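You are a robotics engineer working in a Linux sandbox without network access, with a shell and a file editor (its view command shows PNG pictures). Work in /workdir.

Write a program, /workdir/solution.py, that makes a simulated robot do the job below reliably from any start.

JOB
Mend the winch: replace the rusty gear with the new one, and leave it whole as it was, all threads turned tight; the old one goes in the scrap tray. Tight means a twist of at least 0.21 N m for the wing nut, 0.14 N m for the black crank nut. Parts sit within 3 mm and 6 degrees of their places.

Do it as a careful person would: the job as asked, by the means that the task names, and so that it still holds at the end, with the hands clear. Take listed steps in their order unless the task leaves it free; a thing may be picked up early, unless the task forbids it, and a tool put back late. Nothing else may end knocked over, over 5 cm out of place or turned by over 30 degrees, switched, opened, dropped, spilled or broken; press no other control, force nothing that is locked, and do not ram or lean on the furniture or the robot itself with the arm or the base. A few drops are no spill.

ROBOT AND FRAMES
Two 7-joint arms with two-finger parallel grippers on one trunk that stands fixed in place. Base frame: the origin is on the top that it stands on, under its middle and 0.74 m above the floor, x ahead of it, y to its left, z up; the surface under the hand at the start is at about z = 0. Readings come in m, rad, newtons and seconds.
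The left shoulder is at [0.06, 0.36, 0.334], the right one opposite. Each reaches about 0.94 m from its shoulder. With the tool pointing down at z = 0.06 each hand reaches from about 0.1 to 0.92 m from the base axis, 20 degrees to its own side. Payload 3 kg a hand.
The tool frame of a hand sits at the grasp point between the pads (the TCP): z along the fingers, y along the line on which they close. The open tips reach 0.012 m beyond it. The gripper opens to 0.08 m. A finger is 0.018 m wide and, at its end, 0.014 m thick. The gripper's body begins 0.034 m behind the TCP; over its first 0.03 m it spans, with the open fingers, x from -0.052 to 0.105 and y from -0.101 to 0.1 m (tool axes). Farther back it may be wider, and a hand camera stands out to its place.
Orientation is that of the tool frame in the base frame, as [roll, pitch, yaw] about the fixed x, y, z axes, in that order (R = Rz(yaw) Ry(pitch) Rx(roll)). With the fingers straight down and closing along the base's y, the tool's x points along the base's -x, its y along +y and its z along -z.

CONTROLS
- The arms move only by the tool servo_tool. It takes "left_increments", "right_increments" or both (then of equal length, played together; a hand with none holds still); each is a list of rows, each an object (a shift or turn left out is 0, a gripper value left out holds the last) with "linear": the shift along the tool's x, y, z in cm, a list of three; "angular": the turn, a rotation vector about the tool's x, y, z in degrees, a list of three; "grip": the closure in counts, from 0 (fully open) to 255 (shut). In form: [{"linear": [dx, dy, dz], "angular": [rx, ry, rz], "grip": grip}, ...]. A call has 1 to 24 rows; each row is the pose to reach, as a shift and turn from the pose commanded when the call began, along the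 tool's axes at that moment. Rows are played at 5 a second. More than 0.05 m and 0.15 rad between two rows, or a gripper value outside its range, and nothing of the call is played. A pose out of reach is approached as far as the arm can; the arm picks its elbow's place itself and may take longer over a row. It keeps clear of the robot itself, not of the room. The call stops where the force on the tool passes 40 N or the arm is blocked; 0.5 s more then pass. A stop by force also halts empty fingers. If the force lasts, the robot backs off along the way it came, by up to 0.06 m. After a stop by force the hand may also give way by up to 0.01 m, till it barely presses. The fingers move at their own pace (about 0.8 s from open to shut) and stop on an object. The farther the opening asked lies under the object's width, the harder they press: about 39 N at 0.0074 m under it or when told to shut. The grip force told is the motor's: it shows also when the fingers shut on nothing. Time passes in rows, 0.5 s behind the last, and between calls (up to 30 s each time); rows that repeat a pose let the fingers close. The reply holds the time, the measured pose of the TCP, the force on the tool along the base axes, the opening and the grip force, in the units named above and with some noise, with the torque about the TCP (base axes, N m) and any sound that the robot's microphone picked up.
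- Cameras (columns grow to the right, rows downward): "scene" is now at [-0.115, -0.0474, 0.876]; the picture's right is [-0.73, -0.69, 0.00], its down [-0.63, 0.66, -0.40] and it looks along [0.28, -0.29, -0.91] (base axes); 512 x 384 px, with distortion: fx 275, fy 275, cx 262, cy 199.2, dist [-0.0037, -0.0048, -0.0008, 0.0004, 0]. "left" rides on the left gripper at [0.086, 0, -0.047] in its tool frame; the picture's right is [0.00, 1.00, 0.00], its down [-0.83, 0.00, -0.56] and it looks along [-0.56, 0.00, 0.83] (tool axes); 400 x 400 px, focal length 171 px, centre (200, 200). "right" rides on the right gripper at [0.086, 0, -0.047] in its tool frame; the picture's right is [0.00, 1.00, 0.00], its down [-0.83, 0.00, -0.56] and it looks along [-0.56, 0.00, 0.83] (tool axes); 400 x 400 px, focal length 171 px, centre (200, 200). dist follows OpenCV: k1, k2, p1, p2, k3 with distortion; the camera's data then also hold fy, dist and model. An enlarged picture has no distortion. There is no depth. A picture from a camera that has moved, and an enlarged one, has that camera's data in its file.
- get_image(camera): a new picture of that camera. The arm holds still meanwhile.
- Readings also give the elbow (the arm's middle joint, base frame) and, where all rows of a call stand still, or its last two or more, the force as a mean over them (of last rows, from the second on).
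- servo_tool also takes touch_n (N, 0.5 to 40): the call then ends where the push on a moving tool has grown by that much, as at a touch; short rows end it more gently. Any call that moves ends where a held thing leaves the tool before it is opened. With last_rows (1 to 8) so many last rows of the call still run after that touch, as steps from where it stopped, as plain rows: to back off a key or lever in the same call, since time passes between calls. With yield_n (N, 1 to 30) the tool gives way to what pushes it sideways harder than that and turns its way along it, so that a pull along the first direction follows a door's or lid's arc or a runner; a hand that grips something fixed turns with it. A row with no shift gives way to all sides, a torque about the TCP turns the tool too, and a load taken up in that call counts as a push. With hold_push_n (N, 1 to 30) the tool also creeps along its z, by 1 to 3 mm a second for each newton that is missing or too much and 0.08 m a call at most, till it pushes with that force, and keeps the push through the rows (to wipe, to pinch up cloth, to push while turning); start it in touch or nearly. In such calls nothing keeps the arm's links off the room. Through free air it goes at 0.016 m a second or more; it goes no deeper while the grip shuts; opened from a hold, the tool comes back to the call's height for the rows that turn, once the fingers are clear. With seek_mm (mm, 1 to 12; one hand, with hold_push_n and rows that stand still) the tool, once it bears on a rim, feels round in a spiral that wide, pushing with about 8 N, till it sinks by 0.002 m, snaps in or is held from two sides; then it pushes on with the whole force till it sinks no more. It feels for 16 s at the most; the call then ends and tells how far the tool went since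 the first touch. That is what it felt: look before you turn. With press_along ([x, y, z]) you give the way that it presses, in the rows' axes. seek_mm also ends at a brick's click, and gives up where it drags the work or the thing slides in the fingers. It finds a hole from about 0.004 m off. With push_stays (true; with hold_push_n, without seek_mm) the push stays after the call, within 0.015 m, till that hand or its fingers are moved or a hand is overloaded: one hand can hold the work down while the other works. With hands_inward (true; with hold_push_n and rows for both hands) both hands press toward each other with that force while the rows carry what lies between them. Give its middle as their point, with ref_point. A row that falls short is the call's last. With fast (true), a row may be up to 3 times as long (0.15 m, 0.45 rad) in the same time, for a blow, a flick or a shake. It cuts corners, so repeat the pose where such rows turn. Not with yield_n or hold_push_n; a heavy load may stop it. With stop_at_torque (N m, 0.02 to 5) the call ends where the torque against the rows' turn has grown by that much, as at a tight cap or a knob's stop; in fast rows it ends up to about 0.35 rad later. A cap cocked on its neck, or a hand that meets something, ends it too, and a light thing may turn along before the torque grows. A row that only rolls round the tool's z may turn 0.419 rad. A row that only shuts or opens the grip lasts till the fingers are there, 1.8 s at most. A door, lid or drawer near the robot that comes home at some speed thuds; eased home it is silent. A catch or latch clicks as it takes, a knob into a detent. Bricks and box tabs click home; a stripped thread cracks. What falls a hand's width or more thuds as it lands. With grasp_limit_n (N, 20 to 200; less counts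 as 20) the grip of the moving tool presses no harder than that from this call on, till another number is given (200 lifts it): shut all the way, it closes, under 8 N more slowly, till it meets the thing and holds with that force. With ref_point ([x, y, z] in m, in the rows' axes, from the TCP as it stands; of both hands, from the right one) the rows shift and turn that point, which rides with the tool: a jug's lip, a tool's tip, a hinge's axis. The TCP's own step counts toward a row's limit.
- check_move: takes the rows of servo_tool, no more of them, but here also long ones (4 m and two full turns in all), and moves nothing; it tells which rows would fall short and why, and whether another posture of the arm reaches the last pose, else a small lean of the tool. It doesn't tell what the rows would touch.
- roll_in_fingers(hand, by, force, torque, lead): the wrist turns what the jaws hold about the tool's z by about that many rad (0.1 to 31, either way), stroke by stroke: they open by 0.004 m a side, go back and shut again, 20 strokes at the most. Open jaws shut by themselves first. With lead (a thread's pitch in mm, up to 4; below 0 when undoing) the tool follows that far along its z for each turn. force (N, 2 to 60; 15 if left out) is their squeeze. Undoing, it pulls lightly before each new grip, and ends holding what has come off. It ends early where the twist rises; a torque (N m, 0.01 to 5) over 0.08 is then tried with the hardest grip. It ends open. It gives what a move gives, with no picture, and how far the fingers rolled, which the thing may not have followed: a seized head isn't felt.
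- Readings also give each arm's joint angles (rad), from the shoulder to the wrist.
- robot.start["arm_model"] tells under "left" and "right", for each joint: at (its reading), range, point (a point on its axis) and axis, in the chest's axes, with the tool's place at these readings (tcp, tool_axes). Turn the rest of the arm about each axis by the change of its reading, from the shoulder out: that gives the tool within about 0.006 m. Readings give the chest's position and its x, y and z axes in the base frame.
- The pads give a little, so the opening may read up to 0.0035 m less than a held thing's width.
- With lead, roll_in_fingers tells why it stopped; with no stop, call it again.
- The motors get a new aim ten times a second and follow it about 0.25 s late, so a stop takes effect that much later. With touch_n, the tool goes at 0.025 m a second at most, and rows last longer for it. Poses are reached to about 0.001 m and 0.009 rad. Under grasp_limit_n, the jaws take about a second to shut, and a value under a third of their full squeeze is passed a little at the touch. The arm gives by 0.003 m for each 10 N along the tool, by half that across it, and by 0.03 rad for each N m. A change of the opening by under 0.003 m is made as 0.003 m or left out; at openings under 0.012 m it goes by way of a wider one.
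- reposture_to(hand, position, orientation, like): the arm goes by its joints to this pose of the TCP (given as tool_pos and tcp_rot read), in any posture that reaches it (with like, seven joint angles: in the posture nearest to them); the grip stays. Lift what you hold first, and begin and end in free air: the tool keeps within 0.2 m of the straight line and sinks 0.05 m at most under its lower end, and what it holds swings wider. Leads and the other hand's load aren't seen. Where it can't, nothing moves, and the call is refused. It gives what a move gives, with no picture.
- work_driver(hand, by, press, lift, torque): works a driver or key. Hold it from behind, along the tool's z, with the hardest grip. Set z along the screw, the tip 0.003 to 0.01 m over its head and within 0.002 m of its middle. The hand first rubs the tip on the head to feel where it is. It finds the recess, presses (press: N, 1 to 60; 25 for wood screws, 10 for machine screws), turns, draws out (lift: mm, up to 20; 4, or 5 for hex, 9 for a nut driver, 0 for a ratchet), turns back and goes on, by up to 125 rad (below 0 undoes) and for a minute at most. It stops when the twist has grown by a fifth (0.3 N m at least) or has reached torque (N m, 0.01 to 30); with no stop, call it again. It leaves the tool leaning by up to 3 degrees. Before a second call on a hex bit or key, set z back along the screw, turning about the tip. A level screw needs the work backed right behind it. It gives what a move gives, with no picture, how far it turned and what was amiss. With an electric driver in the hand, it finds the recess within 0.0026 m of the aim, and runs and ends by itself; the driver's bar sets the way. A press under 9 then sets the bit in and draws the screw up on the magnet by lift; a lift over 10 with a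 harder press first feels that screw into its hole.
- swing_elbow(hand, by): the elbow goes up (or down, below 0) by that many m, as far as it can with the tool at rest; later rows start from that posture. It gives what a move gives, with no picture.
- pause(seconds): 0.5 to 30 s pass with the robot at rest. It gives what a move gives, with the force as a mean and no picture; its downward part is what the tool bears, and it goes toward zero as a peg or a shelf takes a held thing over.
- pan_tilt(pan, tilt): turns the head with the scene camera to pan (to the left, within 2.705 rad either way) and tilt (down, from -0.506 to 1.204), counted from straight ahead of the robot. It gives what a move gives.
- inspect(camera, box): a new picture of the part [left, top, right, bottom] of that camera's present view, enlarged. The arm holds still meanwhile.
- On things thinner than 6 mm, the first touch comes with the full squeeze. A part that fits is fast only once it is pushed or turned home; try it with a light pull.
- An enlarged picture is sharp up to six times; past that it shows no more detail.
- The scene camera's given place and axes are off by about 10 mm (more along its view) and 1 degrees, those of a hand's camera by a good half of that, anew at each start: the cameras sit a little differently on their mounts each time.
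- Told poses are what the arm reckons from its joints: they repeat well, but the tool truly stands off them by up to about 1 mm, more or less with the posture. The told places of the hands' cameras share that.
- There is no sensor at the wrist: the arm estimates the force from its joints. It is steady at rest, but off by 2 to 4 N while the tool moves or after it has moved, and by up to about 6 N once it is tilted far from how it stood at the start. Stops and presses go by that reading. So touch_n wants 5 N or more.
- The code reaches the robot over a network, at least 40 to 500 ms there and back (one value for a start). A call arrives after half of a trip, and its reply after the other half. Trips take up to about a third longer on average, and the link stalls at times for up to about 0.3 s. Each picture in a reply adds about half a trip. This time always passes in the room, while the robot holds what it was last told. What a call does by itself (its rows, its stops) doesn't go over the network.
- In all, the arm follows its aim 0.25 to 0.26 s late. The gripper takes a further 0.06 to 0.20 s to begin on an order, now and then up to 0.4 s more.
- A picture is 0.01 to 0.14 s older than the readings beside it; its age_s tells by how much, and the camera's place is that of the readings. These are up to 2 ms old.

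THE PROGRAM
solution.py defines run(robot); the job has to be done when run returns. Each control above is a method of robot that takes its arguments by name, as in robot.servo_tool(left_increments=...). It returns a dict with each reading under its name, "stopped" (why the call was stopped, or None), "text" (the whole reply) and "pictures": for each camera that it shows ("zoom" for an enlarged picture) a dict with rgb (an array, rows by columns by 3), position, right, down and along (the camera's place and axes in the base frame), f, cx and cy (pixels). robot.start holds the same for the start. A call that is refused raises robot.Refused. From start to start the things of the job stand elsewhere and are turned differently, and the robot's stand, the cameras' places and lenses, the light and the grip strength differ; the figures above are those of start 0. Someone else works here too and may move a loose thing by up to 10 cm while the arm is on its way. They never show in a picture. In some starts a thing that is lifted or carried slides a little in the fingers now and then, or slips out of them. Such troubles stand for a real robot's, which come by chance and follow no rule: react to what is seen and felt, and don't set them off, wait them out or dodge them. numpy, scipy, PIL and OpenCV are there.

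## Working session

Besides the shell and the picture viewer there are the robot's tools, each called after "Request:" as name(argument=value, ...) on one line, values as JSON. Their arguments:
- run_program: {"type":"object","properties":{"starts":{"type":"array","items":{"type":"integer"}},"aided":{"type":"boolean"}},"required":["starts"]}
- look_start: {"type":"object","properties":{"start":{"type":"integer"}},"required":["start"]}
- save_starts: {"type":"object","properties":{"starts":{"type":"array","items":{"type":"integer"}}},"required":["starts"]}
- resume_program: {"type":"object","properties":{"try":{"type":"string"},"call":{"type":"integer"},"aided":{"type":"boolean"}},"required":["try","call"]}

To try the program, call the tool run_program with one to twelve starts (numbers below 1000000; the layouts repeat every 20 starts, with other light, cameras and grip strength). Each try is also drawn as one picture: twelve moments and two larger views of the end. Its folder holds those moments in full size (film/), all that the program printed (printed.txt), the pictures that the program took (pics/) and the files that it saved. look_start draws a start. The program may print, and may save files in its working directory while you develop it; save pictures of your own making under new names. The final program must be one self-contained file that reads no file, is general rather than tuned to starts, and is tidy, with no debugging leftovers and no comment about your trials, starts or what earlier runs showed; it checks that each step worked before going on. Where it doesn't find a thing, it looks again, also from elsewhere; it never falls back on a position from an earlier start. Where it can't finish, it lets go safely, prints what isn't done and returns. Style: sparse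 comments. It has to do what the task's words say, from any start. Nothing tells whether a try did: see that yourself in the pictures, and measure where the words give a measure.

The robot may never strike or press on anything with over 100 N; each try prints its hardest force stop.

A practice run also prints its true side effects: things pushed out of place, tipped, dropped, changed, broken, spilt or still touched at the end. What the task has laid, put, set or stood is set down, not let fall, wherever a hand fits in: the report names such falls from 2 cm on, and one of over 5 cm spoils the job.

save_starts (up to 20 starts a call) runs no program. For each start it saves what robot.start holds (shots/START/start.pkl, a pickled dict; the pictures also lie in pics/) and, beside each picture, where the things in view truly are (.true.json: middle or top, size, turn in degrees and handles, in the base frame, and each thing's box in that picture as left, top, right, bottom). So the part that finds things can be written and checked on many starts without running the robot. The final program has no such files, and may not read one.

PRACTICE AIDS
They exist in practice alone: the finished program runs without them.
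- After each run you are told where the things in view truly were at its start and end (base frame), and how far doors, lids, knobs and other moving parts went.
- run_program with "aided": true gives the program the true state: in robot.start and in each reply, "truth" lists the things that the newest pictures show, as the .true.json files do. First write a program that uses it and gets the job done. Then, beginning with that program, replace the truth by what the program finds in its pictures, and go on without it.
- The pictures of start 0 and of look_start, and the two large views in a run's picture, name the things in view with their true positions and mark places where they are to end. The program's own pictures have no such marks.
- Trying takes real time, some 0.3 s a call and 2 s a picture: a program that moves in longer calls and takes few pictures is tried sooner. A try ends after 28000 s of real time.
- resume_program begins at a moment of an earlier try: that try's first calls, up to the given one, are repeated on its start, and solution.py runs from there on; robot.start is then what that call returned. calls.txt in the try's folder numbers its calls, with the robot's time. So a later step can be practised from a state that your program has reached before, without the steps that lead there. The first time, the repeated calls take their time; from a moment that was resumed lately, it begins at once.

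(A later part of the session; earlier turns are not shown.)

```bash
cd /workdir && cat src/80_job.py
```

```text
STROKE = PI / 2  # the wrist turns a nut this far to either side of its middle
FIRM = 0.43  # N m: tight for any of the nuts, with room for the friction of the part under it
CREEP = 0.04  # rad by which tightening the black nut turns the crank along


class Job(Hands):
    def __init__(self, robot):
        super().__init__(robot)
        self.arm = None  # the arm that works on the winch

    def plan_slide(self, places, costs):
        """The easiest arm, hold and place to slide the winch to."""
        winch, overlap, foot, options = self.winch, self.bench.overlap, self.winch.outline()[::6], []
        near, wide = self.heights(winch, margin=0), self.heights(winch, margin=0.035)
        for hold, arm in itertools.product(winch.holds(), self.arms):
            start, ends = winch.pose @ hold, places @ hold
            total = costs + winch.effort(places, hold) + 3 * (arm.strain(start) + arm.strain(ends)) + 0.02 * abs(arm.wrist(start))
            for k in (total + 3 * overlap(wide, ends, BODY).clip(0)).argsort()[:60]:
                way = winch.sweep(places[k], hold)
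                if overlap(near, way, foot).max() < 0.002 and overlap(near, way @ hold, BODY).max() < 0:
                    tight = overlap(wide, way, foot).max().clip(0) + overlap(wide, way @ hold, BODY).max().clip(0)
                    options.append((total[k] + 3 * (tight + arm.strain(way @ hold).max()), arm, hold, way))
        for _, arm, hold, way in sorted(options, key=lambda option: option[0])[:80]:
            if self.feasible(arm, arm.strain(way @ hold).max(), way[2::2] @ hold, way[0] @ hold):
                return arm, hold, way[-1]
        raise NoWay('the winch cannot be moved to where it is needed')

    def slide_winch(self, places, costs):
        winch = self.winch
        arm, hold, place = self.plan_slide(places, costs)
        hold = self.grasp(arm, winch, hold)
        arm.held = winch
        arm.follow(winch.sweep(place, hold) @ hold, 0.005, 0.03)
        self.release(arm)
        self.sight(arm, winch)
        if norm((winch.pose - place)[:2, 3]) > 0.015 or abs(heading(inverse(place) @ winch.pose)) > 0.15:
            raise Setback('the winch did not follow the hand')

    def awkward(self, arm, places):
        """For each place: how far the winch's pins lie out of easy reach, and how deep the hand on them cuts into things."""
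        pins = np.array([[-STUD, 0, 0], [STUD, 0, 0], [SPINDLE, 0, 0]])
        swept = np.concatenate([pin + 0.11 * circle(16) + 0.105 * Z for pin in pins])
        crowding = arm.crowding(pins @ places[:, :3, :3].transpose(0, 2, 1) + places[:, None, :3, 3]).max(1)
        return crowding + self.bench.overlap(self.heights(self.winch, margin=0.005), places, swept).clip(0)

    def errands(self, arm):
        return sum(0.01 * (arm.crowding(self.where(thing)[:3, 3]) > 0.01) for thing in (self.new, self.tray))

    def choose_arm(self):
        self.arm = min(self.arms, key=lambda arm: self.awkward(arm, self.winch.pose[None])[0] + self.errands(arm))

    def work_places(self, arms):
        """Places for the winch, and how badly each suits the work of one of these arms."""
        now = self.winch.pose
        places = np.array([moved(T, shift) for T in turned(now, np.linspace(-1.2, 1.2, 13)) for shift in grid(0.25, 0.0125)])
        places = places[np.min([arm.crowding(places[:, :3, 3]) for arm in arms], 0) < 0.01]
        costs = np.min([20 * self.awkward(arm, places) + self.errands(arm) for arm in arms], 0)
        costs += 20 * self.bench.overlap(self.heights(self.winch, margin=0.025), places, self.winch.outline()[::6]).clip(0)
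        return places, costs + np.linalg.norm((places - now)[:, :3, 3], axis=1)

    def make_room(self):
        """Chooses the arm for the work; a winch that stands too near the robot is slid clear of it."""
        self.choose_arm()
        if self.awkward(self.arm, self.winch.pose[None])[0] > 0.015:
            self.slide_winch(*self.work_places(self.arms))
            self.choose_arm()

    def draw_back(self, part):
        """Slides the winch away from a part that lies beside it."""

        def gap(places):
            local = np.linalg.inv(places) @ part.pose
            return np.hypot((abs(local[..., 0, 3]) - STUD).clip(0), local[..., 1, 3])

        if gap(self.winch.pose) > 0.15:
            raise NoWay('there is no way to get at the %s' % part.name)
        part.lost = True
        places, costs = self.work_places([self.arm])
        farther = gap(places) > gap(self.winch.pose) + 0.025
        self.slide_winch(places[farther], (costs + 4 * (0.15 - gap(places)).clip(0))[farther])
        part.lost = False

    def bring_out(self, part, user):
        """Parks a part for that arm, or at least makes room for a hold on it."""
        try:
            self.park(part, [self.arm] if part in self.winch.fitted else self.arms, user)
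        except NoWay:
            if part not in self.loose():
                raise
            with contextlib.suppress(NoWay):
                return self.drag(part)
            self.draw_back(part)

    def arrange(self, part, user, planner):
        """The planner's plan for a part; while it has none, the part is moved to where it suits that arm better."""
        for attempt in range(7):
            plan = planner()
            if plan:
                return plan
            self.shunned += [self.where(part)] * (attempt > 1)
            self.bring_out(part, user)
        raise Stuck('the %s cannot be taken in the way that is needed' % part.name)

    def tidy(self):
        """Parks the parts that have dropped onto other things or close to them, as far as a hand gets at them."""
        for part in sorted(self.loose(self.winch, self.tray), key=lambda part: -part.corners()[:, 2].min()):
            if part.stray and self.heights(part, margin=0.04)[self.bench.footprint(part.corners())].max() > 0:
                with contextlib.suppress(NoWay):
                    self.park(part, self.arms, self.arm)

    def put_back(self):
        off = inverse(self.origin) @ self.winch.pose
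        if norm(off[:2, 3]) > 0.025 or abs(heading(off)) > 0.3:
            misses = grid(0.01, 0.005, (X, Y, 10 * Z))
            self.slide_winch(np.array([self.origin @ level([x, y, 0], yaw) for x, y, yaw in misses]), abs(misses) @ [3, 3, 0.3])

    def calibrate(self):
        """Fits the camera's mount and the winch to close pictures from three sides."""
        arm, winch, views, poses = self.arm, self.winch, [], []
        for wrist in (-1.7, 0, 1.7):
            self.travel(arm, arm.over(winch.pose[:3, 3] + 0.15 * Z, wrist), 0.04)
            views.append(arm.look(np.r_[winch.corners(), apply(arm.at, fingertips(arm.width))], 0.02))
            self.trace(views[-1], winch)
            poses.append(fit(views[-1:], winch.shape, winch.pose, (0.01, 0.01, 0.01, 0.03, 0.03, 0.2)))
        if max(norm((T - poses[0])[:3, 3]) for T in poses) > 0.015:
            raise Setback('the winch has moved')
        T = reconcile(views, winch.shape, poses)
        arm.mount.error[:3] += T[2, 3] * arm.mount.told[2, :3]
        winch.pose = level(T[:3, 3] * [1, 1, 0], heading(T))
        for part in [self.crank] + self.wings:
            self.trace_fitted(views[-1], part)
        self.crank.seat = winch.fitted[self.crank]

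    def on_axis(self, nut, wrist, height):
        """The tool's pose on a nut that stands that high over its seat."""
        return self.arm.over(apply(self.winch.pose @ nut.seat, nut.grip + height * Z), wrist)

    def spiral(self, nut, start, end, swing, lift=0.0):
        """Poses that turn the hand about the nut's axis and follow its thread."""
        wrists = np.linspace(start, end, 1 + min(23, math.ceil(abs(end - start) / swing)))
        return [self.on_axis(nut, wrist, nut.height(wrist - start) + lift) for wrist in wrists]

    def note(self, nut, angle, wrist):
        nut.undone += angle
        seat = inverse(self.winch.pose) @ self.on_axis(nut, wrist, nut.height()) @ inverse(hand(nut.grip, 0))
        self.winch.take(nut, seat)

    def turn_nut(self, nut, start, end, swing=0.32, **options):
        """Turns a nut with the fingers as they are; gives the wrist's angle reached, and whether the twist stopped it."""
        arm = self.arm
        lead = math.copysign(nut.play * (arm.width > nut.width + 0.005), end - start)
        stopped = arm.play(self.spiral(nut, arm.wrist(arm.goal), end + lead, swing), **options)
        reached = np.clip(arm.wrist(arm.goal) - lead, min(start, end), max(start, end))
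        self.note(nut, reached - start, reached)
        if stopped and 'torque' not in stopped and not (lead and 'left the tool' in stopped):
            raise Setback('the hand was stopped on the %s' % nut.name)
        return reached, bool(stopped)

    def regrip(self, nut, start, end):
        """Lets the nut go, turns back and takes it again for driving."""
        arm, height = self.arm, nut.height()
        if abs(arm.joints[2]) > 1:
            arm.jaws(nut.opening)
            arm.straighten()
        rows = [(wrist, 0) for wrist in np.linspace(arm.wrist(arm.goal), start, 3)]
        rows += [(wrist, nut.hop) for wrist in np.linspace(start, end, 9)]
        rows += [(end, share * nut.hop) for share in (0.6, 0.3, 0, 0)]
        poses = [self.on_axis(nut, wrist, height + above) for wrist, above in rows]
        stopped = arm.play(poses, {2: nut.opening, len(rows) - 1: nut.driving})
        if stopped or (arm.at - arm.goal)[2, 3] > 0.002 and arm.force[2] > 4 or not (nut.driving or arm.grips(nut.width)):
            raise Setback('the fingers missed the %s' % nut.name)

    def comes_off(self):
        """Tells by a light pull whether the nut in the fingers is free."""
        arm = self.arm
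        start, z = arm.goal, arm.at[2, 3]
        for height in (0.003, 0.005):
            arm.play([moved(start, (z - start[2, 3] + height) * Z)] * 2)
            if arm.at[2, 3] - z < height - 0.002 or arm.force[2] < -7:
                arm.play([start])
                return False
        return True

    def grasp_nut(self, nut, wrist):
        """Takes a nut on its thread with the wrist as near to that angle as it goes; gives the angle."""
        arm, holds = self.arm, nut.holds()
        angles = [arm.wrist(self.where(nut) @ hold) for hold in holds]
        self.grasp(arm, nut, holds[np.argmin([abs(angle - wrist) + 10 * (abs(angle) > 2.4) for angle in angles])])
        return arm.wrist(arm.at)

    def unscrew(self, nut):
        """Runs a nut up its thread, and keeps hold of it for the last turn."""
        arm = self.arm
        wrist = self.grasp_nut(nut, -STROKE)
        for _ in range(30):
            if nut.undone > 0.9 * THREAD and arm.grips(nut.width) and self.comes_off():
                nut.in_hand = inverse(hand(nut.grip, 0))
                return self.lift(arm, nut)
            if wrist > STROKE - 0.1 and nut.driving and nut.undone + PI > 0.9 * THREAD:
                arm.jaws(nut.opening + 0.005)
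                wrist = self.grasp_nut(nut, -STROKE)
            elif wrist > STROKE - 0.1:
                self.regrip(nut, wrist, wrist - PI)
                wrist -= PI
            wrist = self.turn_nut(nut, wrist, STROKE, stop_at_torque=0.7)[0]
        raise Stuck('the %s does not come off' % nut.name)

    def take_off(self, part):
        if isinstance(part, Nut) and part in self.winch.fitted:
            self.unscrew(part)
        for arm in self.arms:
            if arm.held:
                self.park(arm.held, [arm], self.arm)
        if part in self.winch.fitted:
            self.park(part, [self.arm], self.arm)
        self.tidy()

    def in_tray(self, part):
        return part in self.loose() and (abs(apply(inverse(self.tray.pose), part.corners()))[:, :2] < [0.078, 0.063]).all()

    def tray_plan(self, arms, freedom):
        shifts, freedom = grid(0.03, 0.015) * [1.5, 1, 1], max(freedom, self.old.fallen())
        stance = self.old.stances(freedom)[0]
        places = np.array([self.tray.pose @ level(shift + 0.004 * Z, yaw) @ stance
                           for shift in shifts for yaw in np.arange(12) * PI / 6])
        return self.choose(self.old, places, np.repeat(np.linalg.norm(shifts, axis=1), 12), arms, freedom)

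    def scrap(self):
        """Takes the rusty gear to the tray, by way of the bench if one hand can't do it."""
        old, tray = self.old, self.tray
        if self.in_tray(old):
            return
        plan = self.arrange(old, min(self.arms, key=lambda arm: arm.crowding(tray.pose[:3, 3])),
                            lambda: self.tray_plan([self.arm], 0) or old in self.loose() and self.tray_plan(self.arms, 1))
        arm, place = plan[0], inverse(tray.pose) @ self.take_up(old, plan)
        self.travel(arm, moved(tray.pose @ place, 0.05 * Z) @ inverse(old.in_hand))
        self.trace(arm.look(tray.corners(), 0.025), tray)
        self.set_down(arm, tray.pose @ place)
        if not self.in_tray(old):
            raise Setback('the rusty gear is not in the tray')

    def seat_plan(self, part, seats):
        places = np.array([self.winch.pose @ seat for seat in seats])
        plan = not part.fallen() and self.choose(part, places, np.zeros(len(places)), [self.arm], seats=True)
        return plan if plan and plan[0] is self.arm else None

    def fetch(self, part, seats):
        """Picks a part up; gives the one of these seats that suits the wrist best."""
        plan = self.arrange(part, self.arm, lambda: self.seat_plan(part, seats))
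        return inverse(self.winch.pose) @ self.take_up(part, plan)

    def align(self, part, seat, height):
        """Brings the held part that high over its seat, after a look at both."""
        arm, winch = self.arm, self.winch

        def over(above):
            return winch.pose @ moved(seat, (height + above) * Z) @ inverse(part.in_hand)

        aside = 0.1 * winch.pose[:3, 1] * (part is self.plate)  # the plate would hide the winch
        self.travel(arm, min((moved(over(0.022), sign * aside) for sign in (-1, 1)), key=lambda T: arm.strain(T) + 0.1 * T[0, 3]))
        view = arm.look(winch.corners(), 0.025)
        self.trace(view, winch)
        if part is self.crank:
            self.trace_fitted(view, self.new)
        self.go(arm, over(0.022))
        if self.trace_held(arm):
            arm.move(over(0.022))
        if max(arm.lower(over(0.01)), arm.lower(over(0))) > 0.003:
            self.start_over(part, 'met something over the winch')

    def start_over(self, part, reason):
        """Takes the held part back to the bench, to be gripped afresh."""
        self.lift(self.arm, part)
        self.park(part, [self.arm], self.arm)
        raise Setback('the %s %s' % (part.name, reason))

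    def push_home(self, part, place, likely):
        """Lowers the held part onto its place. Where it catches, it is rubbed round lightly, then tried at less likely turns."""
        arm = self.arm
        sizes = np.r_[np.linspace(0.001, 0.003, 21), 0.002, 0, 0]
        shifts = sizes[:, None] * [turn(0.75 * k * Z)[0] for k in range(24)]
        for angle in sorted(part.tries, key=lambda angle: abs(angle - likely)):
            home = place @ level(0 * Z, angle) @ inverse(part.in_hand)
            arm.follow([moved(home, (arm.goal - home)[2, 3] * Z)])
            for rubbed in (False, True):
                if arm.lower(moved(home, -0.004 * Z)) < 0.009:
                    if angle:
                        arm.follow([moved(place @ inverse(part.in_hand), (arm.at - home)[2, 3] * Z)], swing=0.03)
                    return
                if not rubbed:
                    arm.play([moved(arm.goal, shift) for shift in shifts], hold_push_n=4)
                    arm.goal = moved(arm.goal, (arm.at - arm.goal)[2, 3] * Z)
                arm.rise(arm.at[2, 3] + 0.002)
        self.start_over(part, 'does not go home')

    def is_home(self, part):
        return part in self.winch.fitted and (self.winch.fitted[part] - part.seat)[2, 3] < 0.003

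    def put_on(self, part):
        arm, winch = self.arm, self.winch
        seat = level(part.seat[:3, 3], heading(self.crank.seat) + CREEP if part in (self.crank, self.new) else 0)
        if self.is_home(part) and abs(wrap(heading(winch.fitted[part]) - heading(seat), part.period)) < 0.08:
            return
        seat = self.fetch(part, turned(seat, np.arange(0, 6, part.period)))
        self.align(part, seat, PIN_TOP + 0.002 - seat[2, 3])
        hexagon_off = wrap(heading(winch.fitted[self.new]) - heading(seat), self.new.period) if part is self.crank else 0
        self.push_home(part, winch.pose @ seat, hexagon_off)
        self.release(arm)
        winch.take(part, seat)
        self.sight(arm, part)
        if not self.is_home(part):
            raise Setback('the %s is not home' % part.name)
        if part is self.crank and abs(heading(inverse(seat) @ winch.fitted[part])) > 0.04:
            self.turn_home(part, seat)

    def turn_home(self, part, seat):
        """Turns a fitted part on its pin until it points the right way."""
        arm = self.arm
        hold = self.grasp(arm, part, min(part.holds(), key=lambda hold: arm.miss(self.where(part) @ hold)))
        arm.follow([self.winch.pose @ seat @ hold], swing=0.03)
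        self.release(arm)
        self.winch.take(part, seat)
        self.sight(arm, part)

    def start_thread(self, nut):
        """Sets a nut on its thread and gives it the first half turn."""
        arm = self.arm
        nut.undone = THREAD
        self.fetch(nut, turned(nut.seat, np.arange(0, 6, nut.period or PI / 6)))
        hold = hand(nut.grip, hand_yaw(inverse(nut.in_hand)))
        self.align(nut, inverse(self.winch.pose) @ self.on_axis(nut, STROKE, 0) @ inverse(hold), nut.height() + 0.004)
        skew = inverse(nut.in_hand @ hold)
        lift = arm.lower(self.on_axis(nut, STROKE, 0) @ skew, 5) - nut.height() - 0.001
        arm.play([T @ skew for T in self.spiral(nut, STROKE, -STROKE, 0.14, lift)])
        if self.comes_off():
            self.start_over(nut, 'did not catch the thread')
        arm.held = None
        self.note(nut, -2 * STROKE, -STROKE)

    def engage(self, nut):
        """Closes the fingers for driving."""
        arm = self.arm
        if abs(arm.width - max(nut.driving, nut.width)) > 0.004:
            arm.jaws(nut.driving)
        if not (nut.driving or arm.grips(nut.width)):
            raise Setback('the fingers missed the %s' % nut.name)

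    def twist(self, nut):
        """How hard the fingers twist the nut: the change of the wrist's reading as they let go."""
        arm = self.arm
        arm.rest()
        loaded = arm.twist
        arm.jaws(nut.opening + 0.007)
        arm.rest()
        return loaded - arm.twist

    def screw_on(self, nut):
        """Runs a nut down its thread, and tightens it in small steps until it is firm, or tight and turning no farther."""
        arm = self.arm
        if nut in self.winch.fitted and nut.undone > THREAD - STROKE:
            self.unscrew(nut)
        if nut in self.winch.fitted:
            wrist = self.grasp_nut(nut, STROKE)
        else:
            self.start_thread(nut)
            wrist = -STROKE
        twists, stopped, limit = [0.0], False, min(nut.undone, 0) - PI
        while twists[-1] < FIRM and sum(twist > nut.tight + 0.05 for twist in twists) < 12:
            if nut.undone < limit:
                raise Setback('the %s does not get tight' % nut.name)
            if wrist < 0.1 - STROKE:
                self.regrip(nut, wrist, wrist + PI)
                wrist += PI
            self.engage(nut)
            if nut.undone > 0.5 and twists[-1] < 0.1 and not stopped:
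                wrist, stopped = self.turn_nut(nut, wrist, max(wrist - nut.undone + 0.3, -STROKE), stop_at_torque=0.45)
            else:
                step = 0.05 if stopped or max(twists[-3:]) > 0.15 else 0.12
                wrist, stopped = self.turn_nut(nut, wrist, wrist - step, 0.06)
                twists.append(self.twist(nut))
        arm.rise(arm.goal[2, 3] + 0.03)
        if nut.undone > THREAD / 3:
            self.unscrew(nut)
            self.start_over(nut, 'jammed on its thread')
        print('The %s is tight: %.2f N m.' % (nut.name, max(twists)))

    def steps(self):
        """What is to be done, in order: the words for it, the method and its arguments."""
        steps = [('find the things', self.survey), ('make room', self.make_room), ('measure the winch', self.calibrate)]
        steps += [('take the %s off' % part.name, self.take_off, part) for part in self.stack[::-1]]
        steps += [('scrap the rusty gear', self.scrap)]
        steps += [('fit the %s' % part.name, self.screw_on if isinstance(part, Nut) else self.put_on, part)
                  for part in [self.new] + self.stack]
        return steps + [('put the winch back', self.put_back), ('clear the hands', self.make_way)]

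    def recover(self):
        """Gets the hands clear, and finds what was lost."""
        for arm in self.arms:
            arm.goal = arm.at
            if arm.held is self.winch or not arm.held and arm.at[2, 3] < OVER:
                arm.let_go(0.006)
                arm.retreat(OVER + 0.02)
            elif arm.held:
                self.lift(arm, arm.held)
            arm.unfold()
        for thing in self.loose():
            if thing.lost:
                self.find(thing)

    def do(self, step, *parts):
        for attempt in range(12):
            try:
                if attempt:
                    self.recover()
                return step(*parts)
            except (Setback, self.robot.Refused) as trouble:
                print('Trying again:', trouble)
        raise Stuck('too many setbacks')

    def give_up(self):
        """Puts down what the hands hold, and takes them away."""
        for arm in self.arms:
            if arm.held not in (None, self.winch):
                    self.lift(arm, arm.held)
                    self.park(arm.held, [arm], arm)
                if arm.held:
                    arm.lower(moved(arm.goal, -arm.goal[2, 3] * Z))
                arm.let_go(GAP)
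                arm.rise(HIGH)


def run(robot):
    job = Job(robot)
    steps = job.steps()
    for k, (_, *step) in enumerate(steps):
        try:
            job.do(*step)
        except Exception as trouble:  # whatever it is, the hands let go safely
            job.give_up()
            print('Stopped: %s. Not done: %s.' % (trouble, ', '.join(words for words, *_ in steps[k:])))
            return
    print('The winch is mended.')
```

```bash
cd /workdir && cat src/60_eyes.py
```

```text
class Eyes:
    """Keeps track of where the things are."""

    def __init__(self, robot):
        self.robot, self.bench, self.chance = robot, Bench(), np.random.default_rng(0)
        self.arms = [Arm(robot, side) for side in ('right', 'left')]
        self.old, self.new = gear('rusty gear', 'rust'), gear('new gear', 'gold')
        self.plate, self.crank, self.knob = cover_plate(), crank(), black_nut()
        self.wings = [wing_nut(-STUD), wing_nut(STUD)]
        self.stack = [self.plate, *self.wings, self.crank, self.knob]
        self.winch = Winch([self.old] + self.stack)
        self.tray = Thing('scrap tray', {'red': tray_shape()}, PI)
        self.origin = None  # where the winch belongs

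    def where(self, thing):
        return self.winch.pose @ self.winch.fitted[thing] if thing in self.winch.fitted else thing.pose

    def loose(self, *apart):
        held = [arm.held for arm in self.arms]
        return [thing for thing in [self.winch, self.tray, self.old, self.new] + self.stack
                if thing.pose is not None and thing not in [*held, *apart]]

    def heights(self, *apart, margin=0.015):
        return self.bench.heights([(thing.shape, thing.pose) for thing in self.loose(*apart) if not thing.lost], margin)

    def around(self, thing):
        """The shapes that may hide a thing."""
        held = [(arm.held.shape, arm.at @ arm.held.in_hand) for arm in self.arms if arm.held not in (None, thing)]
        return [(other.shape, other.pose) for other in self.loose(thing) if not other.lost] + held

    def patches(self, view, thing):
        """Where a picture shows the thing's colour, at the height of its mark."""
        z, area = thing.resting(np.eye(3))[1][2], norm(np.ptp(thing.mark.corners(), axis=0) / 2) ** 2
        return [view.on_level(uv, z) for uv in blobs(view, thing.colour, z, 0.1 * area, 3.5 * area)]

    def floors(self, thing, point):
        """The heights at which a fallen part may lie there: on the winch's foot or plate, on the bench, or on a small part."""
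        if self.winch.covers(point):
            return 0.009, 0.058
        near = any(norm((other.pose[:3, 3] - point)[:2]) < thing.extent() for other in self.loose(thing, self.winch))
        return (0, 0.016) if near else (0,)

    def any_way_up(self, view, part, point):
        """The pose of a part that may be propped anyhow: a rough search over all its turns, then ever finer ones."""
        others, uv = self.around(part), view.project(point)
        lying = [part.resting(R) for R in Rotation.from_quat(self.chance.normal(size=(3000, 4))).as_matrix()]
        poses = [moved(T, view.on_level(uv, mark[2]) - mark) for T, mark in lying]
        for spread, step in zip((0.12, 0.07, 0.04), part.extent() / np.array([12, 18, 25])):
            ranked = search([view], part.shape, poses, grid(5 * step, step), step, others)[:60]
            best = [T for _, T in sorted(ranked, key=lambda entry: -entry[0] * (0.3 + part.coloured(view, entry[1])))[:12]]
            poses = [pose(middle, turn(tilt)) @ moved(T, -middle) for T in best
                     for middle in [centre(apply(T, part.shape.corners()))] for tilt in self.chance.normal(0, spread, (25, 3))]
        return match([view], part.shape, poses, grid(2 * step, step), step, PROPPED, others)

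    def merit(self, views, thing, T, quality):
        """How well a fitted pose explains the pictures, colours included; 0 if it can't be the thing."""
        share = np.mean([thing.coloured(view, T) for view in views])
        twin = any(other.name == thing.name and norm((self.where(other) - T)[:2, 3]) < 0.015
                   for other in self.loose(thing) + list(self.winch.fitted))
        return quality * share * (quality > 0.4 and share > 0.2 and not twin and not thing.belied(views[0], T))

    def identify(self, views, thing, point, falls=(), thorough=False):
        """How well the patch seen toward a point fits the thing (0 if it isn't that), and in which pose."""
        found, step, others = [], thing.extent() / 25, self.around(thing)
        for fall, floor in itertools.product([0 * Z, *falls], (0, 0.009, 0.016, 0.058) if len(falls) else (0,)):
            T, mark = thing.resting(turn(fall))
            middle = views[0].on_level(views[0].project(point), floor + mark[2])
            if not len(falls) or floor in self.floors(thing, middle):
                span, spread = (2 * PI, FALLEN) if fall.any() else (thing.period + 0.01, ON_BENCH)
                poses = [level(middle, yaw) @ moved(T, -mark) for yaw in np.arange(0, span, 0.1)]
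                found.append(match(views, thing.shape, poses, grid(12 * step, step), step, spread, others))
        if thorough and len(falls) and all(quality < 0.7 for _, quality in found):
            found.append(self.any_way_up(views[0], thing, point))
        rated = [(0, 0, None)] + [(self.merit(views, thing, T, quality), quality, T) for T, quality in found]
        return max(rated, key=lambda entry: entry[0])[1:]

    def spot(self, views, thing):
        """Looks for a standing thing at each patch of its colour; tells whether it is there."""
        tried, found = [], [(0, None)]
        for point in (point for view in views for point in self.patches(view, thing)):
            showing = [view for view in views if view.inside(view.project(point), 10)]
            near = sorted(showing, key=lambda view: -view.scale(point))[:3]
            if near and found[-1][0] < 0.58 and all(norm(point - other) > thing.extent() / 3 for other in tried):
                tried.append(point)
                found.append(self.identify(near, thing, point))
        thing.pose = max(found, key=lambda entry: entry[0])[1]
        return thing.pose is not None

    def trace(self, view, thing):
        """Refines the pose of a thing on the bench."""
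        standing = lean(thing.pose) < 0.1 and thing.pose[2, 3] < 0.002
        spread = ON_BENCH if standing else FALLEN
        for span, reach, step in ((0.04 if thing is self.winch else 0.3, 0.008, 0.001), (0.5, 0.024, 0.002)):
            poses = turned(thing.pose, thing.turns(span, 3 * step))
            T, quality = match([view], thing.shape, poses, grid(reach, step), step, spread, self.around(thing))
            if quality > thing.SEEN - thing.faint + 5 * (reach - 0.008) and not thing.belied(view, T):
                return thing.place(level(T[:3, 3] * [1, 1, 0], heading(T)) if standing else T)
        thing.lost = True
        raise Setback('the %s is not where it was' % thing.name)

    def trace_fitted(self, view, part):
        """Refines the turn and height of a part on the winch; tells whether it is seen there."""
        winch, seat = self.winch, self.winch.fitted[part]
        winch.give_up(part)
        found = []
        for span, heights in ((0.1, [-0.001, 0, 0.001]), (PI, np.arange(-0.002, 0.032, 0.001) + part.seat[2, 3] - seat[2, 3])):
            poses = turned(part.pose @ part.sag, part.turns(span))
            found.append(match([view], part.shape, poses, np.outer(heights, Z), 0.001, ON_PIN, self.around(part)))
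        T, quality = found[int(found[1][1] > found[0][1] + 0.05)]
        seen = quality > part.SEEN and quality * part.coloured(view, T) > 0.16
        if seen:
            z = T[2, 3] if abs(T[2, 3] - seat[2, 3]) > 0.003 else seat[2, 3]
            seat = level(np.r_[seat[:2, 3], z], heading(T) - heading(winch.pose))
        winch.take(part, seat)
        return seen

    def trace_held(self, arm):
        """Looks whether the held part has slid in the fingers, and notes how it sits then."""
        part = arm.held
        view = arm.look(apply(arm.at @ part.in_hand, part.shape.corners()), 0.02)
        axes, before = view.tool[:3, :3], view.tool @ part.in_hand
        quality = support([view], part.shape, fit([view], part.shape, before, IN_HAND, axes=axes, reaches=(3, 2, 1.5)))
        shifts, found = grid(0.012, 0.001, axes.T[::2] * [[0.5], [1]]), [(0, before)]
        for turns, handicap in SLIDES if quality < 0.75 else ():
            poses = [view.tool @ pose(R=turn(vector)) @ part.in_hand for vector in turns]
            T, better = match([view], part.shape, poses, shifts, 0.001, SLID, axes=axes)
            found.append((better - handicap, T))
        better, T = max(found, key=lambda entry: entry[0])
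        slid = better > max(0.55, quality + 0.2)
        if slid:
            part.in_hand = inverse(view.tool) @ T
        return slid

    def sight(self, arm, thing):
        """A close look at a thing that is about to be touched, or has just been."""
        fitted = thing in self.winch.fitted
        whole = self.winch if fitted else thing
        view = arm.look(whole.corners(), 0.025)
        unhidden, every = (len(view.visible(whole.shape, whole.pose, others)[0]) for others in (self.around(whole), ()))
        if unhidden >= 0.4 * every:
            self.trace(view, whole)
        if fitted and not self.trace_fitted(view, thing):
            self.winch.give_up(thing)
            thing.lost = True
            raise Setback('the %s is not on the winch' % thing.name)

    def on_seat(self, arm, part):
        """Looks whether a lost part has dropped onto its pin."""
        last = part.pose
        if norm((self.winch.pose @ part.seat - last)[:2, 3]) > 0.04:
            return False
        view = arm.look(self.winch.corners(), 0.025)
        self.winch.take(part, level(part.seat[:3, 3], heading(last) - heading(self.winch.pose)))
        with contextlib.suppress(Setback):
            self.trace(view, self.winch)
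        self.winch.lost = False
        seen = self.trace_fitted(view, part)
        if not seen:
            self.winch.give_up(part)
            part.pose, part.lost = last, True
        return seen

    def guesses(self, arm, thing, reach, thorough):
        """Close pictures of the patches of a lost thing's colour near its last place, each with the pose that fits it."""
        last = thing.pose[:3, 3] * [1, 1, 0]
        wide = arm.look(last + reach * circle(8), thing.extent())
        points = [p for p in self.patches(wide, thing) + [last] if norm(p - last) < reach + thing.extent()]
        found = []
        for k, point in enumerate(sorted(points, key=lambda p: norm(p - last))[:8]):
            view = arm.look(point[None], 2 * thing.extent())
            quality, T = self.identify([view], thing, point, thing.falls, thorough and k < 4)
            if quality:
                found.append((view, T))
            if quality > 0.75:
                break
        return found

    def second_look(self, arm, thing, view, guess):
        """How well a guess holds from another side, and the pose that both pictures show."""
        views, others, found = [view, arm.look(apply(guess, thing.shape.corners()), 0.025)], self.around(thing), []
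        middle = centre(apply(guess, thing.shape.corners()))
        ray = unit(middle - view.camera()[:3, 3])
        tipped = [pose(middle, turn(tilt)) @ moved(guess, -middle) for tilt in grid(0.4, 0.08, unit(np.cross(ray, [X, Y])))]
        lying = turned(guess, thing.turns(0.2)), grid(0.003, 0.001), FALLEN if lean(guess) > 0.05 else ON_BENCH, 0
        propped = tipped, grid(0.025, 0.001, [ray]), PROPPED, 0.05
        for poses, shifts, spread, handicap in (lying, propped):
            T = match(views, thing.shape, poses, shifts, 0.001, spread, others)[0]
            each = [support([one], thing.shape, fit([one], thing.shape, T, np.full(6, 0.001), others, reaches=(3, 2)), others)
                    for one in views]
            found.append(((min(each) + np.mean(each)) / 2 - handicap, T))
        return max(found, key=lambda entry: entry[0])

    def found_at(self, thing, T):
        if thing is self.winch:
            self.origin = T @ inverse(thing.pose) @ self.origin
        stayed = norm(centre(apply(T, thing.shape.corners())) - centre(thing.corners())) < 0.005
        thing.faint, thing.stray = min(thing.faint + 0.05, 0.15) * stayed, True
        thing.place(T)
        self.bench.bare |= self.bench.footprint(thing.corners(), 0.01)
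```

```bash
cd /workdir && cat src/70_hands.py
```

```text
OVER = 0.135  # empty fingers pass over the loose parts, wherever they are


def hover(T):
    return moved(T, max(0.03, OVER - T[2, 3]) * Z)


class Hands(Eyes):
    """Moves the hands and carries things."""

    def __init__(self, robot):
        super().__init__(robot)
        self.shunned = []  # places where setting something down went wrong
        self.missed = []  # poses in which the fingers failed to get hold

    def route(self, arm, start, end, field, points):
        """A way that stays low but clears everything; it ends over end if that isn't clear."""
        poses = arm.line(start, end)
        z = poses[:, 2, 3]
        needed = np.maximum(z + self.bench.overlap(field, poses, points) + 0.018 + 0.02 * arm.bumps, min(z[0], z[-1]))
        needed[[0, -1]] = np.maximum(needed[[0, -1]], z[[0, -1]])
        steps = np.linalg.norm(np.diff(poses[:, :2, 3], axis=0), axis=1) + 0.1 * abs(np.diff(arm.wrist(poses))) + 0.002
        along = np.r_[0, np.cumsum(steps)]
        poses[:, 2, 3] = (needed - abs(along[:, None] - along)).max(1)
        return poses

    def load(self, part, in_hand, width):
        """Points of the hand and of what it holds, in the tool's axes."""
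        return np.concatenate([BODY, fingertips(width)] + ([apply(in_hand, part.outline())] if part else []))

    def way(self, arm, target, width=None):
        """Raises the hand as the way to the target needs it, and gives that way."""
        if not arm.held:
            arm.rise(min(OVER, target[2, 3]))
        points = self.load(arm.held, arm.held and arm.held.in_hand, max(width or 0, arm.width))
        poses = self.route(arm, arm.goal, target, self.heights(), points)
        arm.rise(poses[0, 2, 3])
        return poses

    def untwist(self, arm):
        """Unwinds the shoulder: with the elbow swung out, the hand passes the place where the upper arm stands upright."""
        arm.run_through(self.way(arm, arm.station(0.47, 0.95)), 0.01)
        if arm.twisted():
            arm.swing(-0.03)
            arm.move(arm.station(0.63, 0.95), 0.01)

    def go(self, arm, target, width=None, within=0.003):
        for _ in range(3):
            if arm.twisted():
                self.untwist(arm)
            arm.straighten()
            outward = arm.inward(target) < min(0.6, arm.inward(arm.goal) - 0.2)
            aslant = lean(target @ FLIP) > 0.2 and norm((target - arm.goal)[:3, 3]) > 0.3
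            *stretches, last = np.array_split(self.way(arm, target, width), 4 if outward or aslant else 1)
            for stretch in stretches:
                arm.run_through(stretch, 0.03)
                arm.straighten()
                if arm.twisted():
                    break
            else:
                return arm.run_through(last, within, width=width)
        arm.hampered = True
        raise Setback('the %s arm keeps winding up' % arm.side)

    def make_way(self, *arms):
        """Sends the other arms to their places of rest."""
        for arm in self.arms:
            if arm not in arms and not arm.resting():
                self.go(arm, arm.home, within=0.01)
                arm.straighten()

    def travel(self, arm, target, width=None, within=0.003):
        self.make_way(arm)
        self.go(arm, target, width, within)
        arm.straighten()

    def look_about(self, arm, stations):
        """Wide pictures from high up; a station is a distance and a bearing from the shoulder, and the hand's yaw."""
        views = []
        for radius, inward, yaw in stations:
            self.travel(arm, hand(arm.station(radius, inward)[:3, 3], arm.sign * yaw), within=0.01)
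            views.append(arm.look())
        return views

    def survey(self):
        """Looks along the bench with both hands, maps it, and finds the winch, the new gear and the tray."""
        for arm in self.arms:
            arm.rise(HIGH)
            arm.straighten()
        views = []
        for arm in sorted(self.arms, key=lambda arm: -arm.inward(arm.at)):
            own = self.look_about(arm, [(0.36, 0.8, PI / 2), (0.34, -0.15, -1.0)])
            sight_fingers(own + [View(self.robot.start['pictures'][arm.side], arm.mount, self.robot.start[arm.side + '_width'])])
            self.bench.learn(*own)
            outward = max(angle for angle in (0.15, 0.5, 0.8)
                          if angle < 0.2 or self.bench.is_bare(arm.station(0.35, -angle)[:3, 3] - 0.13 * arm.sign * Y))
            arm.home = arm.station(0.35, -outward)
            views += own + self.look_about(arm, [(0.35, -outward, 1.3)])
            self.bench.learn(views[-1])
        further = list(itertools.product([(0.33, 0.1, 1.5), (0.4, 1.0, 0.5), (0.4, 0.4, -0.5)], self.arms))
        for thing in (self.winch, self.new, self.tray):
            while not self.spot(views, thing):
                if not further:
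                    raise Stuck('the %s is nowhere to be seen' % thing.name)
                station, arm = further.pop()
                views += self.look_about(arm, [station])
            self.bench.bare |= self.bench.footprint(thing.corners(), 0.02)
        self.origin = self.winch.pose
        for arm in self.arms:
            fit([view for view in views if view.mount is arm.mount], self.winch.shape, self.origin, ON_BENCH, mount=arm.mount)

    def find(self, thing):
        """Looks for a thing that has slipped or was moved, from several sides and ever farther round."""
        last, cells = thing.pose[:3, 3], self.bench.cells
        arm = min(self.arms, key=lambda arm: arm.crowding(last) + 0.1 * arm.resting())
        over = cells.reshape(-1, 3)[(self.bench.distance(last) + 10 * arm.crowding(cells)).argmin()]
        guesses, checked = [], [(0, None)]
        for wrist, height, reach in ((0, 0.2, 0.12), (1.7, 0.2, 0.12), (-1.7, 0.2, 0.15),
                                     (0.8, 0.3, 0.35), (-0.8, 0.3, 0.35), (1.7, 0.2, 0.35)):
            with contextlib.suppress(Setback):
                self.travel(arm, arm.over(over + height * Z, wrist), within=0.01)
            if thing in [self.old, self.new] + self.stack and self.on_seat(arm, thing):
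                return
            checked += [self.second_look(arm, thing, *guess) for guess in guesses]
            quality, T = max(checked, key=lambda entry: entry[0])
            if quality > thing.SEEN + 0.05 + 0.1 * (reach < 0.2):
                return self.found_at(thing, T)
            guesses = self.guesses(arm, thing, reach, thorough=wrist != 0)
        raise Stuck('the %s is lost' % thing.name)

    def choose(self, part, places, costs, arms, freedom=0, seats=False):
        """The easiest arm, hold and place to carry a part to, or None. Seats on the winch are known to have room."""
        holder = [arm for arm in self.arms if arm.held is part]
        source = holder[0].goal @ part.in_hand if holder else self.where(part)
        fields, options = [self.heights(part, margin=margin) for margin in (0.015, 0.005 * (freedom < 2), 0)], []
        for hold in [inverse(part.in_hand)] if holder else part.holds(freedom):
            opening = part.span(hold) + GAP
            start, ends = source @ hold, places @ hold
            cramped, blocked = (not holder and part not in self.winch.fitted and max(
                0, self.bench.overlap(wide, start[None], BODY)[0], self.bench.overlap(near, start[None], fingertips(opening))[0])
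                for wide, near in zip(fields, fields[1:]))
            able = holder or [arm for arm in arms if arm.strain(start) < 0.2]
            misses = sum(mismatch(start, T) < 0.015 for T in self.missed) * (not holder and part not in self.winch.fitted)
            unfit = seats and not part.fits_from(hold)
            if not able or unfit or misses > 1 or blocked > 0.003 or apply(start, BODY)[:, 2].min() < 0.004:
                continue
            crowded = self.bench.overlap(fields[0], ends, self.load(part, inverse(hold), opening)).clip(0) * (not seats)
            for arm in able:
                strain = (arm.strain(ends) + (0 if holder else arm.strain(start))) * (4 if part.fallen() and not freedom else 1)
                total = costs + 3 * (strain + cramped) + 10 * (blocked + crowded)
                total += 0.2 * (lean(start @ FLIP) + misses) + 2 * opening
                total += 0.02 * (abs(arm.wrist(start)) + abs(arm.wrist(ends))) + 0.05 * arm.resting()
                best = [k for k in total.argsort() if crowded[k] < 0.001][:2 if freedom < 2 else 1]
                options += [(total[k], strain[k], arm, hold, places[k]) for k in best]
        for _, strain, arm, hold, place in sorted(options, key=lambda option: option[0])[:(25, 45, 150)[freedom]]:
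            start, end = source @ hold, place @ hold
            onward = self.route(arm, start, end, fields[0], self.load(part, inverse(hold), part.span(hold)))
            if self.feasible(arm, strain, [*onward[::5], end, moved(end, 0.04 * Z), hover(end)], start):
                return arm, hold, place
        return None

    def feasible(self, arm, strain, onward, start):
        """Tells whether the arm gets to start and along the onward way; the robot is asked where that is in doubt."""
        apart = min(norm((T - other.home)[:2, 3]) for T in onward for other in self.arms if other is not arm)
        if strain < 0.2 and (strain > 0.005 or apart < 0.3):
            self.make_way(arm)
            way = self.route(arm, arm.goal, start if arm.held else hover(start), self.heights(), self.load(None, None, 0.05))
            return arm.reaches([*way[::5], start, *onward])
        return strain < 0.2

    def spots(self, part, user, carriers, freedom):
        """Places on the bench within easy reach of the user, some for each of the carriers, and what it costs to use them."""
        cells = self.bench.cells[::4, ::4]

        def distance(T):
            return np.linalg.norm(cells - T[:3, 3] * [1, 1, 0], axis=-1)

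        crowding = user.crowding(cells)
        apart = [(self.tray.pose, 0.21, 2), (self.winch.pose, 0.17, 2)] + [(other.pose, 0.11, 1) for other in self.loose(part)]
        apart += [(arm.home, 0.25, 8) for arm in self.arms if {user, *carriers} - {arm}] + [(T, 0.08, 8) for T in self.shunned]
        cost = sum(weight * (gap - distance(T)).clip(0) for T, gap, weight in apart)
        cost += 0.4 * distance(self.where(part)) + 10 * crowding + 2 * (0.13 - self.bench.elbow_room()[::4, ::4]).clip(0)
        free = (self.heights(part, margin=0.04)[::4, ::4] < 0) & (crowding < 0.01)
        best = np.unique([(cost + 10 * arm.crowding(cells))[free].argsort()[:250] for arm in carriers])
        options = [(level(p, k * PI / 6) @ stance, value + lean(stance)) for stance in part.stances(freedom)
                   for p, value in zip(cells[free][best], cost[free][best]) for k in range(12)]
        if not options:
            raise NoWay('there is no room on the bench for the %s' % part.name)
        places, costs = (np.array(column) for column in zip(*options))
        return places, costs + (self.hindrance(part, places, [user]) if freedom else 0)

    def hindrance(self, part, places, arms):
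        """How hard it would be for one of the arms to take a proper hold of the part at each place."""
        field, points, weight = self.heights(part), self.load(None, None, 0.05), 12 if part.fallen() else 3
        return np.min([weight * arm.strain(places @ hold) + 10 * self.bench.overlap(field, places @ hold, points).clip(0)
                       for hold in part.holds() or part.holds(1) or part.holds(2) for arm in arms], 0)

    def nearest_hold(self, part, hold, wanted):
        """The same hold on a part that was seen anew, turned by the part's symmetry toward the wanted pose."""
        off = turn_vector((inverse(self.where(part)) @ wanted @ inverse(hold))[:3, :3])[2]
        return level(0 * Z, off - (wrap(off, part.period) if part.period else 0)) @ hold

    def grasp(self, arm, part, hold):
        """Takes a part in the fingers after a look at it; gives the hold that it used."""
        wanted, width = self.where(part) @ hold, part.span(hold)
        self.missed.append(wanted)
        self.travel(arm, hover(wanted), width + GAP)
        while True:
            self.sight(arm, part)
            hold = self.nearest_hold(part, hold, wanted)
            target = self.where(part) @ hold
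            gap = max((arm.goal - target)[2, 3], 0.025)
            arm.move(moved(target, gap * Z))
            if gap < 0.06:
                break
            arm.move(moved(target, 0.025 * Z), touch_n=12)
        self.missed[-1] = target
        if arm.lower(target, 8) > 0.002:
            raise Setback('the fingers came down on something beside the %s' % part.name)
        arm.jaws(0)
        if not arm.grips(width):
            raise Setback('the fingers missed the %s' % part.name)
        off = inverse(arm.at) @ self.missed.pop()
        part.in_hand = pose(off[:3, 3] * [1, 0, 1], turn(turn_vector(off[:3, :3]) * Y)) @ inverse(hold)
        return hold

    def lift(self, arm, part):
        """Draws a grasped part straight up until it is clear; one that sticks is put back."""
        start, seat = arm.goal, self.winch.fitted.get(part)
        if seat is not None:
            self.winch.give_up(part)
        arm.held, part.stray = part, False
        depth = self.bench.overlap(self.heights(margin=0.01), arm.goal[None], apply(part.in_hand, part.outline()))[0]
        if not arm.pull(max(depth, 0) + 0.018, 12):
            arm.lower(start, 25)
            self.release(arm)
            if seat is None:
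                part.lost = True
            else:
                self.winch.take(part, seat)
            raise Setback('the %s is stuck' % part.name)

    def set_down(self, arm, place):
        part = arm.held
        self.shunned.append(place)
        self.travel(arm, moved(place, 0.028 * Z) @ inverse(part.in_hand))
        self.trace_held(arm)
        target = place @ inverse(part.in_hand)
        arm.move(moved(target, max((arm.goal @ part.in_hand - place)[2, 3], 0.01) * Z))
        if (arm.goal - target)[2, 3] > 0.03:
            arm.move(moved(target, 0.02 * Z), touch_n=12)
        if arm.lower(moved(target, -0.008 * Z)) > 0.016:
            raise Setback('the %s met something before it stood' % part.name)
        self.shunned.pop()
        self.release(arm)
        if lean(place) < 0.6:  # it settles on its foot
            part.pose = level(np.r_[part.pose[:2, 3], place[2, 3] * (lean(place) < 0.1)], heading(part.pose))
        self.sight(arm, part)

    def release(self, arm):
        arm.let_go(GAP)
        arm.rise(arm.goal[2, 3] + 0.03)

    def take_up(self, part, plan):
        """Lifts a part as planned, unless it is in the hand; gives the place, as the hold now needs it."""
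        arm, hold, place = plan
        if arm.held is not part:
            place = place @ hold @ inverse(self.grasp(arm, part, hold))
            self.lift(arm, part)
        return place

    def plan_drag(self, part):
        """An arm and its way to draw a part into the open with shut fingers."""
        overlap, field, points = self.bench.overlap, self.heights(part, margin=0.005), self.load(None, None, 0)
        middle, shifts = centre(part.corners()), grid(0.3, 0.02)
        slides = np.array([[pose(share * shift) for share in np.linspace(0, 1, 10)] for shift in shifts])
        costs = self.hindrance(part, slides[:, -1] @ part.pose, self.arms) + 0.3 * np.linalg.norm(shifts, axis=1)
        core, options = middle + 0.6 * (apply(part.pose, part.outline()[::4]) - middle), []
        unmoved = costs[len(costs) // 2]
        clear = [k for k in costs.argsort() if costs[k] < unmoved - 0.03 and overlap(field, slides[k], core).max() < 0]
        for k, yaw, tilt in itertools.product(clear[:60], np.arange(24) * PI / 12, (0, 0.3, -0.3)):
            way = slides[k] @ pose(middle + 0.012 * Z) @ leaning(yaw, tilt, False)
            if overlap(field, way, points).max() < 0:
                options += [(costs[k] + 3 * arm.strain(way).max() + 0.1 * abs(tilt), arm, way) for arm in self.arms]
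        for _, arm, way in sorted(options, key=lambda option: option[0])[:20]:
            if self.feasible(arm, arm.strain(way).max(), [*way, hover(way[-1])], way[0]):
                return arm, way
        raise NoWay('there is no way to get at the %s' % part.name)

    def drag(self, part):
        arm, way = self.plan_drag(part)
        self.travel(arm, hover(way[0]), 0)
        self.sight(arm, part)
        arm.move(moved(way[0], 0.03 * Z), touch_n=12)
        height = arm.lower(moved(way[0], -0.01 * Z)) - 0.01
        arm.follow([moved(way[-1], height * Z)], 0.008, hold_push_n=6)
        part.pose = moved(part.pose, (arm.at - way[0])[:3, 3] * [1, 1, 0])
        arm.goal = arm.at
        arm.rise(OVER)
        self.sight(arm, part)

    def park(self, part, arms, user):
        """Carries a part with one of the arms to a free place for the arm that needs it next."""
        for freedom in range(1 if part in self.winch.fitted else 3):
            plan = self.choose(part, *self.spots(part, user, arms, freedom), arms, freedom)
            if plan:
                return self.set_down(plan[0], self.take_up(part, plan))
        raise NoWay('there is no way to put the %s aside' % part.name)
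```

```bash
cd /workdir && cat dev/brief.sh dev/plans.sh dev/ctx.sh; for r in 432 433 434; do echo == $r; W=140 dev/brief.sh 101_start$r | tail -22; done
```

```text
#!/bin/bash
# brief.sh run: plans, setbacks and stops
grep -E '^== step|FAULT|^!!|     plan \(|> (drag|draw_back|slide_winch|find|start_over)|STOP.*passed' /workdir/runs/$1/log.txt | sed -e 's/ lean / l/g; s/ yaw / y/g; s/  */ /g; s/Trying again://' | cut -c1-${W:-120} | uniq -c | sed 's/^ *1 //; s/^ *//'
#!/bin/bash
# plans.sh run step [name]: plans, checks and the truth of one part
awk "/== step $2 /{f=1} /== step $(($2+1)) /{f=0} f" /workdir/runs/$1/log.txt | grep -E "^!!|plan \(|> (park|drag|find|draw_back)|check_move|T ${3:-NOTHING}" | sed -e 's/[a-z]* hand would fall short://; s/ lean / l/g; s/ yaw / y/g; s/  */ /g' | cut -c1-${W:-150} | awk '{if ($2=="check_move") {n++; if (n<=1) print} else {if (n>1) print "   ... " n " checks"; n=0; print}}'
#!/bin/bash
# ctx.sh run pattern nth before after
n=$(grep -nE "$2" /workdir/runs/$1/log.txt | sed -n "${3:-1}p" | cut -d: -f1)
sed -n "$((n-${4:-8})),$((n+${5:-3}))p" /workdir/runs/$1/log.txt | grep -v "${X:-^        T}" | sed -e 's/servo_tool //; s/ lean / l/; s/ yaw / y/; s/  */ /g; s/ (right hand)//; s/ (left hand)//; s/ ey [-0-9.]*//; s/ tq [-0-9.]*//; s/ q7 [-0-9.]*//; s/the force on the tool passed its//; s/(the readings are.*//' | cut -c1-${W:-190}
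== 432
plan ('right', '[1.1 3.7 63.0] y-106.4 l74.7', '[326.7 -274.8 15.5] y164.2 l93.6')
!!  the fingers came down on something beside the new gear
plan ('right', '[0.4 2.4 77.8] y75.6 l93.7', '[331.8 -222.3 15.6] y41.9 l93.7')
!!  the fingers came down on something beside the new gear
plan ('right', '[1.0 3.7 63.0] y75.2 l74.4', '[331.8 -222.3 15.1] y42.2 l93.3')
!!  the fingers came down on something beside the new gear
plan ('right', '[1.7 2.0 77.5] y90.2 l93.5', '[331.8 -222.3 15.3] y42.2 l93.5')
!!  the fingers came down on something beside the new gear
plan ('right', '[1.0 3.7 63.0] y-104.9 l74.3', '[326.5 -274.7 15.0] y162.5 l93.2')
!!  the fingers came down on something beside the new gear
plan ('right', '[4.7 1.0 73.6] y-59.9 l93.5', '[326.4 -274.6 15.3] y162.3 l93.5')
!!  the fingers came down on something beside the new gear
plan ('right', '[2.5 3.2 77.6] y-92.3 l85.7', '[326.8 -274.8 16.0] y163.0 l94.0')
!!  the fingers came down on something beside the new gear
plan ('right', '[1.1 2.4 62.0] y-92.0 l85.5', '[326.5 -274.6 15.7] y162.4 l93.8')
!!  the fingers came down on something beside the new gear
plan ('right', '[-0.7 1.6 61.3] y45.2 l93.7', '[331.8 -222.3 15.6] y42.3 l93.7')
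!!  the fingers came down on something beside the new gear
plan ('right', '[1.0 3.7 63.0] y75.1 l74.6', '[331.9 -222.2 15.3] y42.2 l93.5')
!!  the fingers came down on something beside the new gear
!! Stopped: too many setbacks. Not done: fit the new gear, fit the cover plate, fit the wing nut, fit the wing nut, fit the crank, fit the b
!! steps 10
== 433
plan ('right', '[0.0 0.0 24.0] y0.0 l0.0', '[310.0 280.0 0.0] y120.0 l0.0')
== step 8 take_off cover plate after call 278
plan ('right', '[-30.0 0.0 15.5] y180.0 l0.0', '[370.0 -360.0 0.0] y-150.0 l0.0')
FAULT cover plate at [212.3 74.5 93.1] y-81.6 l0.1
!!  the cover plate slipped out of the fingers
> find cover plate
plan ('right', '[-30.0 0.0 15.5] y180.0 l0.0', '[370.0 -360.0 0.0] y-150.0 l0.0')
== step 9 scrap after call 320
plan ('right', '[0.0 0.0 85.0] y-150.0 l0.0', '[269.3 -116.2 4.0] y-108.1 l0.0')
FAULT rusty gear at [229.3 6.9 122.2] y-86.6 l0.1
!!  the rusty gear slipped out of the fingers
> find rusty gear
plan ('right', '[-2.8 2.1 76.2] y60.6 l96.1', '[410.6 -43.6 19.1] y26.1 l96.1')
#372 servo_tool right=8 touch=8 t814 [278.6 81.7 23.6] y-153.2 l0.5 f[ 1. -1. 2.] tq 0.00 w 42.6 q3 -0.19 q7 -2.72 q2 0.49 ey -0.15 STOP ro
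!!  the right arm met something on its way
plan ('right', '[-3.5 3.4 77.3] y60.7 l96.1', '[330.2 150.3 4.0] y-3.7 l17.6')
!!  the right arm fell short
plan ('right', '[-3.5 3.4 77.3] y60.7 l96.1', '[418.9 -165.3 4.0] y-123.7 l17.6')
!!  the rusty gear is not where it was
> find rusty gear
!! Stopped: the rusty gear is lost. Not done: scrap the rusty gear, fit the new gear, fit the cover plate, fit the wing nut, fit the wing nu
!! steps 9
== 434
== step 11 put_on cover plate after call 389
plan ('right', '[-30.0 0.0 15.5] y180.0 l0.0', '[319.4 170.5 54.0] y-84.5 l0.0')
== step 12 screw_on wing nut after call 420
plan ('right', '[0.0 0.0 24.0] y0.0 l0.0', '[311.6 245.9 58.0] y95.5 l0.0')
!! The wing nut is tight: 0.48 N m.
== step 13 screw_on wing nut after call 517
> drag wing nut
> draw_back wing nut
> slide_winch 
plan ('left', '[83.0 0.0 59.0] y0.0 l34.4', '[281.2 220.0 0.0] y-118.9 l0.0')
plan ('left', '[-2.7 8.0 12.0] y109.0 l61.6', '[290.1 37.7 1.8] y134.3 l14.3')
!!  the wing nut is not where it was
> find wing nut
> drag wing nut
> draw_back wing nut
> slide_winch 
plan ('right', '[-40.0 0.0 68.0] y180.0 l20.1', '[306.5 28.5 0.0] y-118.5 l0.0')
plan ('right', '[1.3 6.6 12.1] y107.9 l97.3', '[332.1 292.3 7.5] y10.5 l89.9')
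!!  the wing nut is not where it was
> find wing nut
!! Stopped: the wing nut is lost. Not done: fit the wing nut, fit the crank, fit the black nut, put the winch back, clear the hands.
!! steps 13
```

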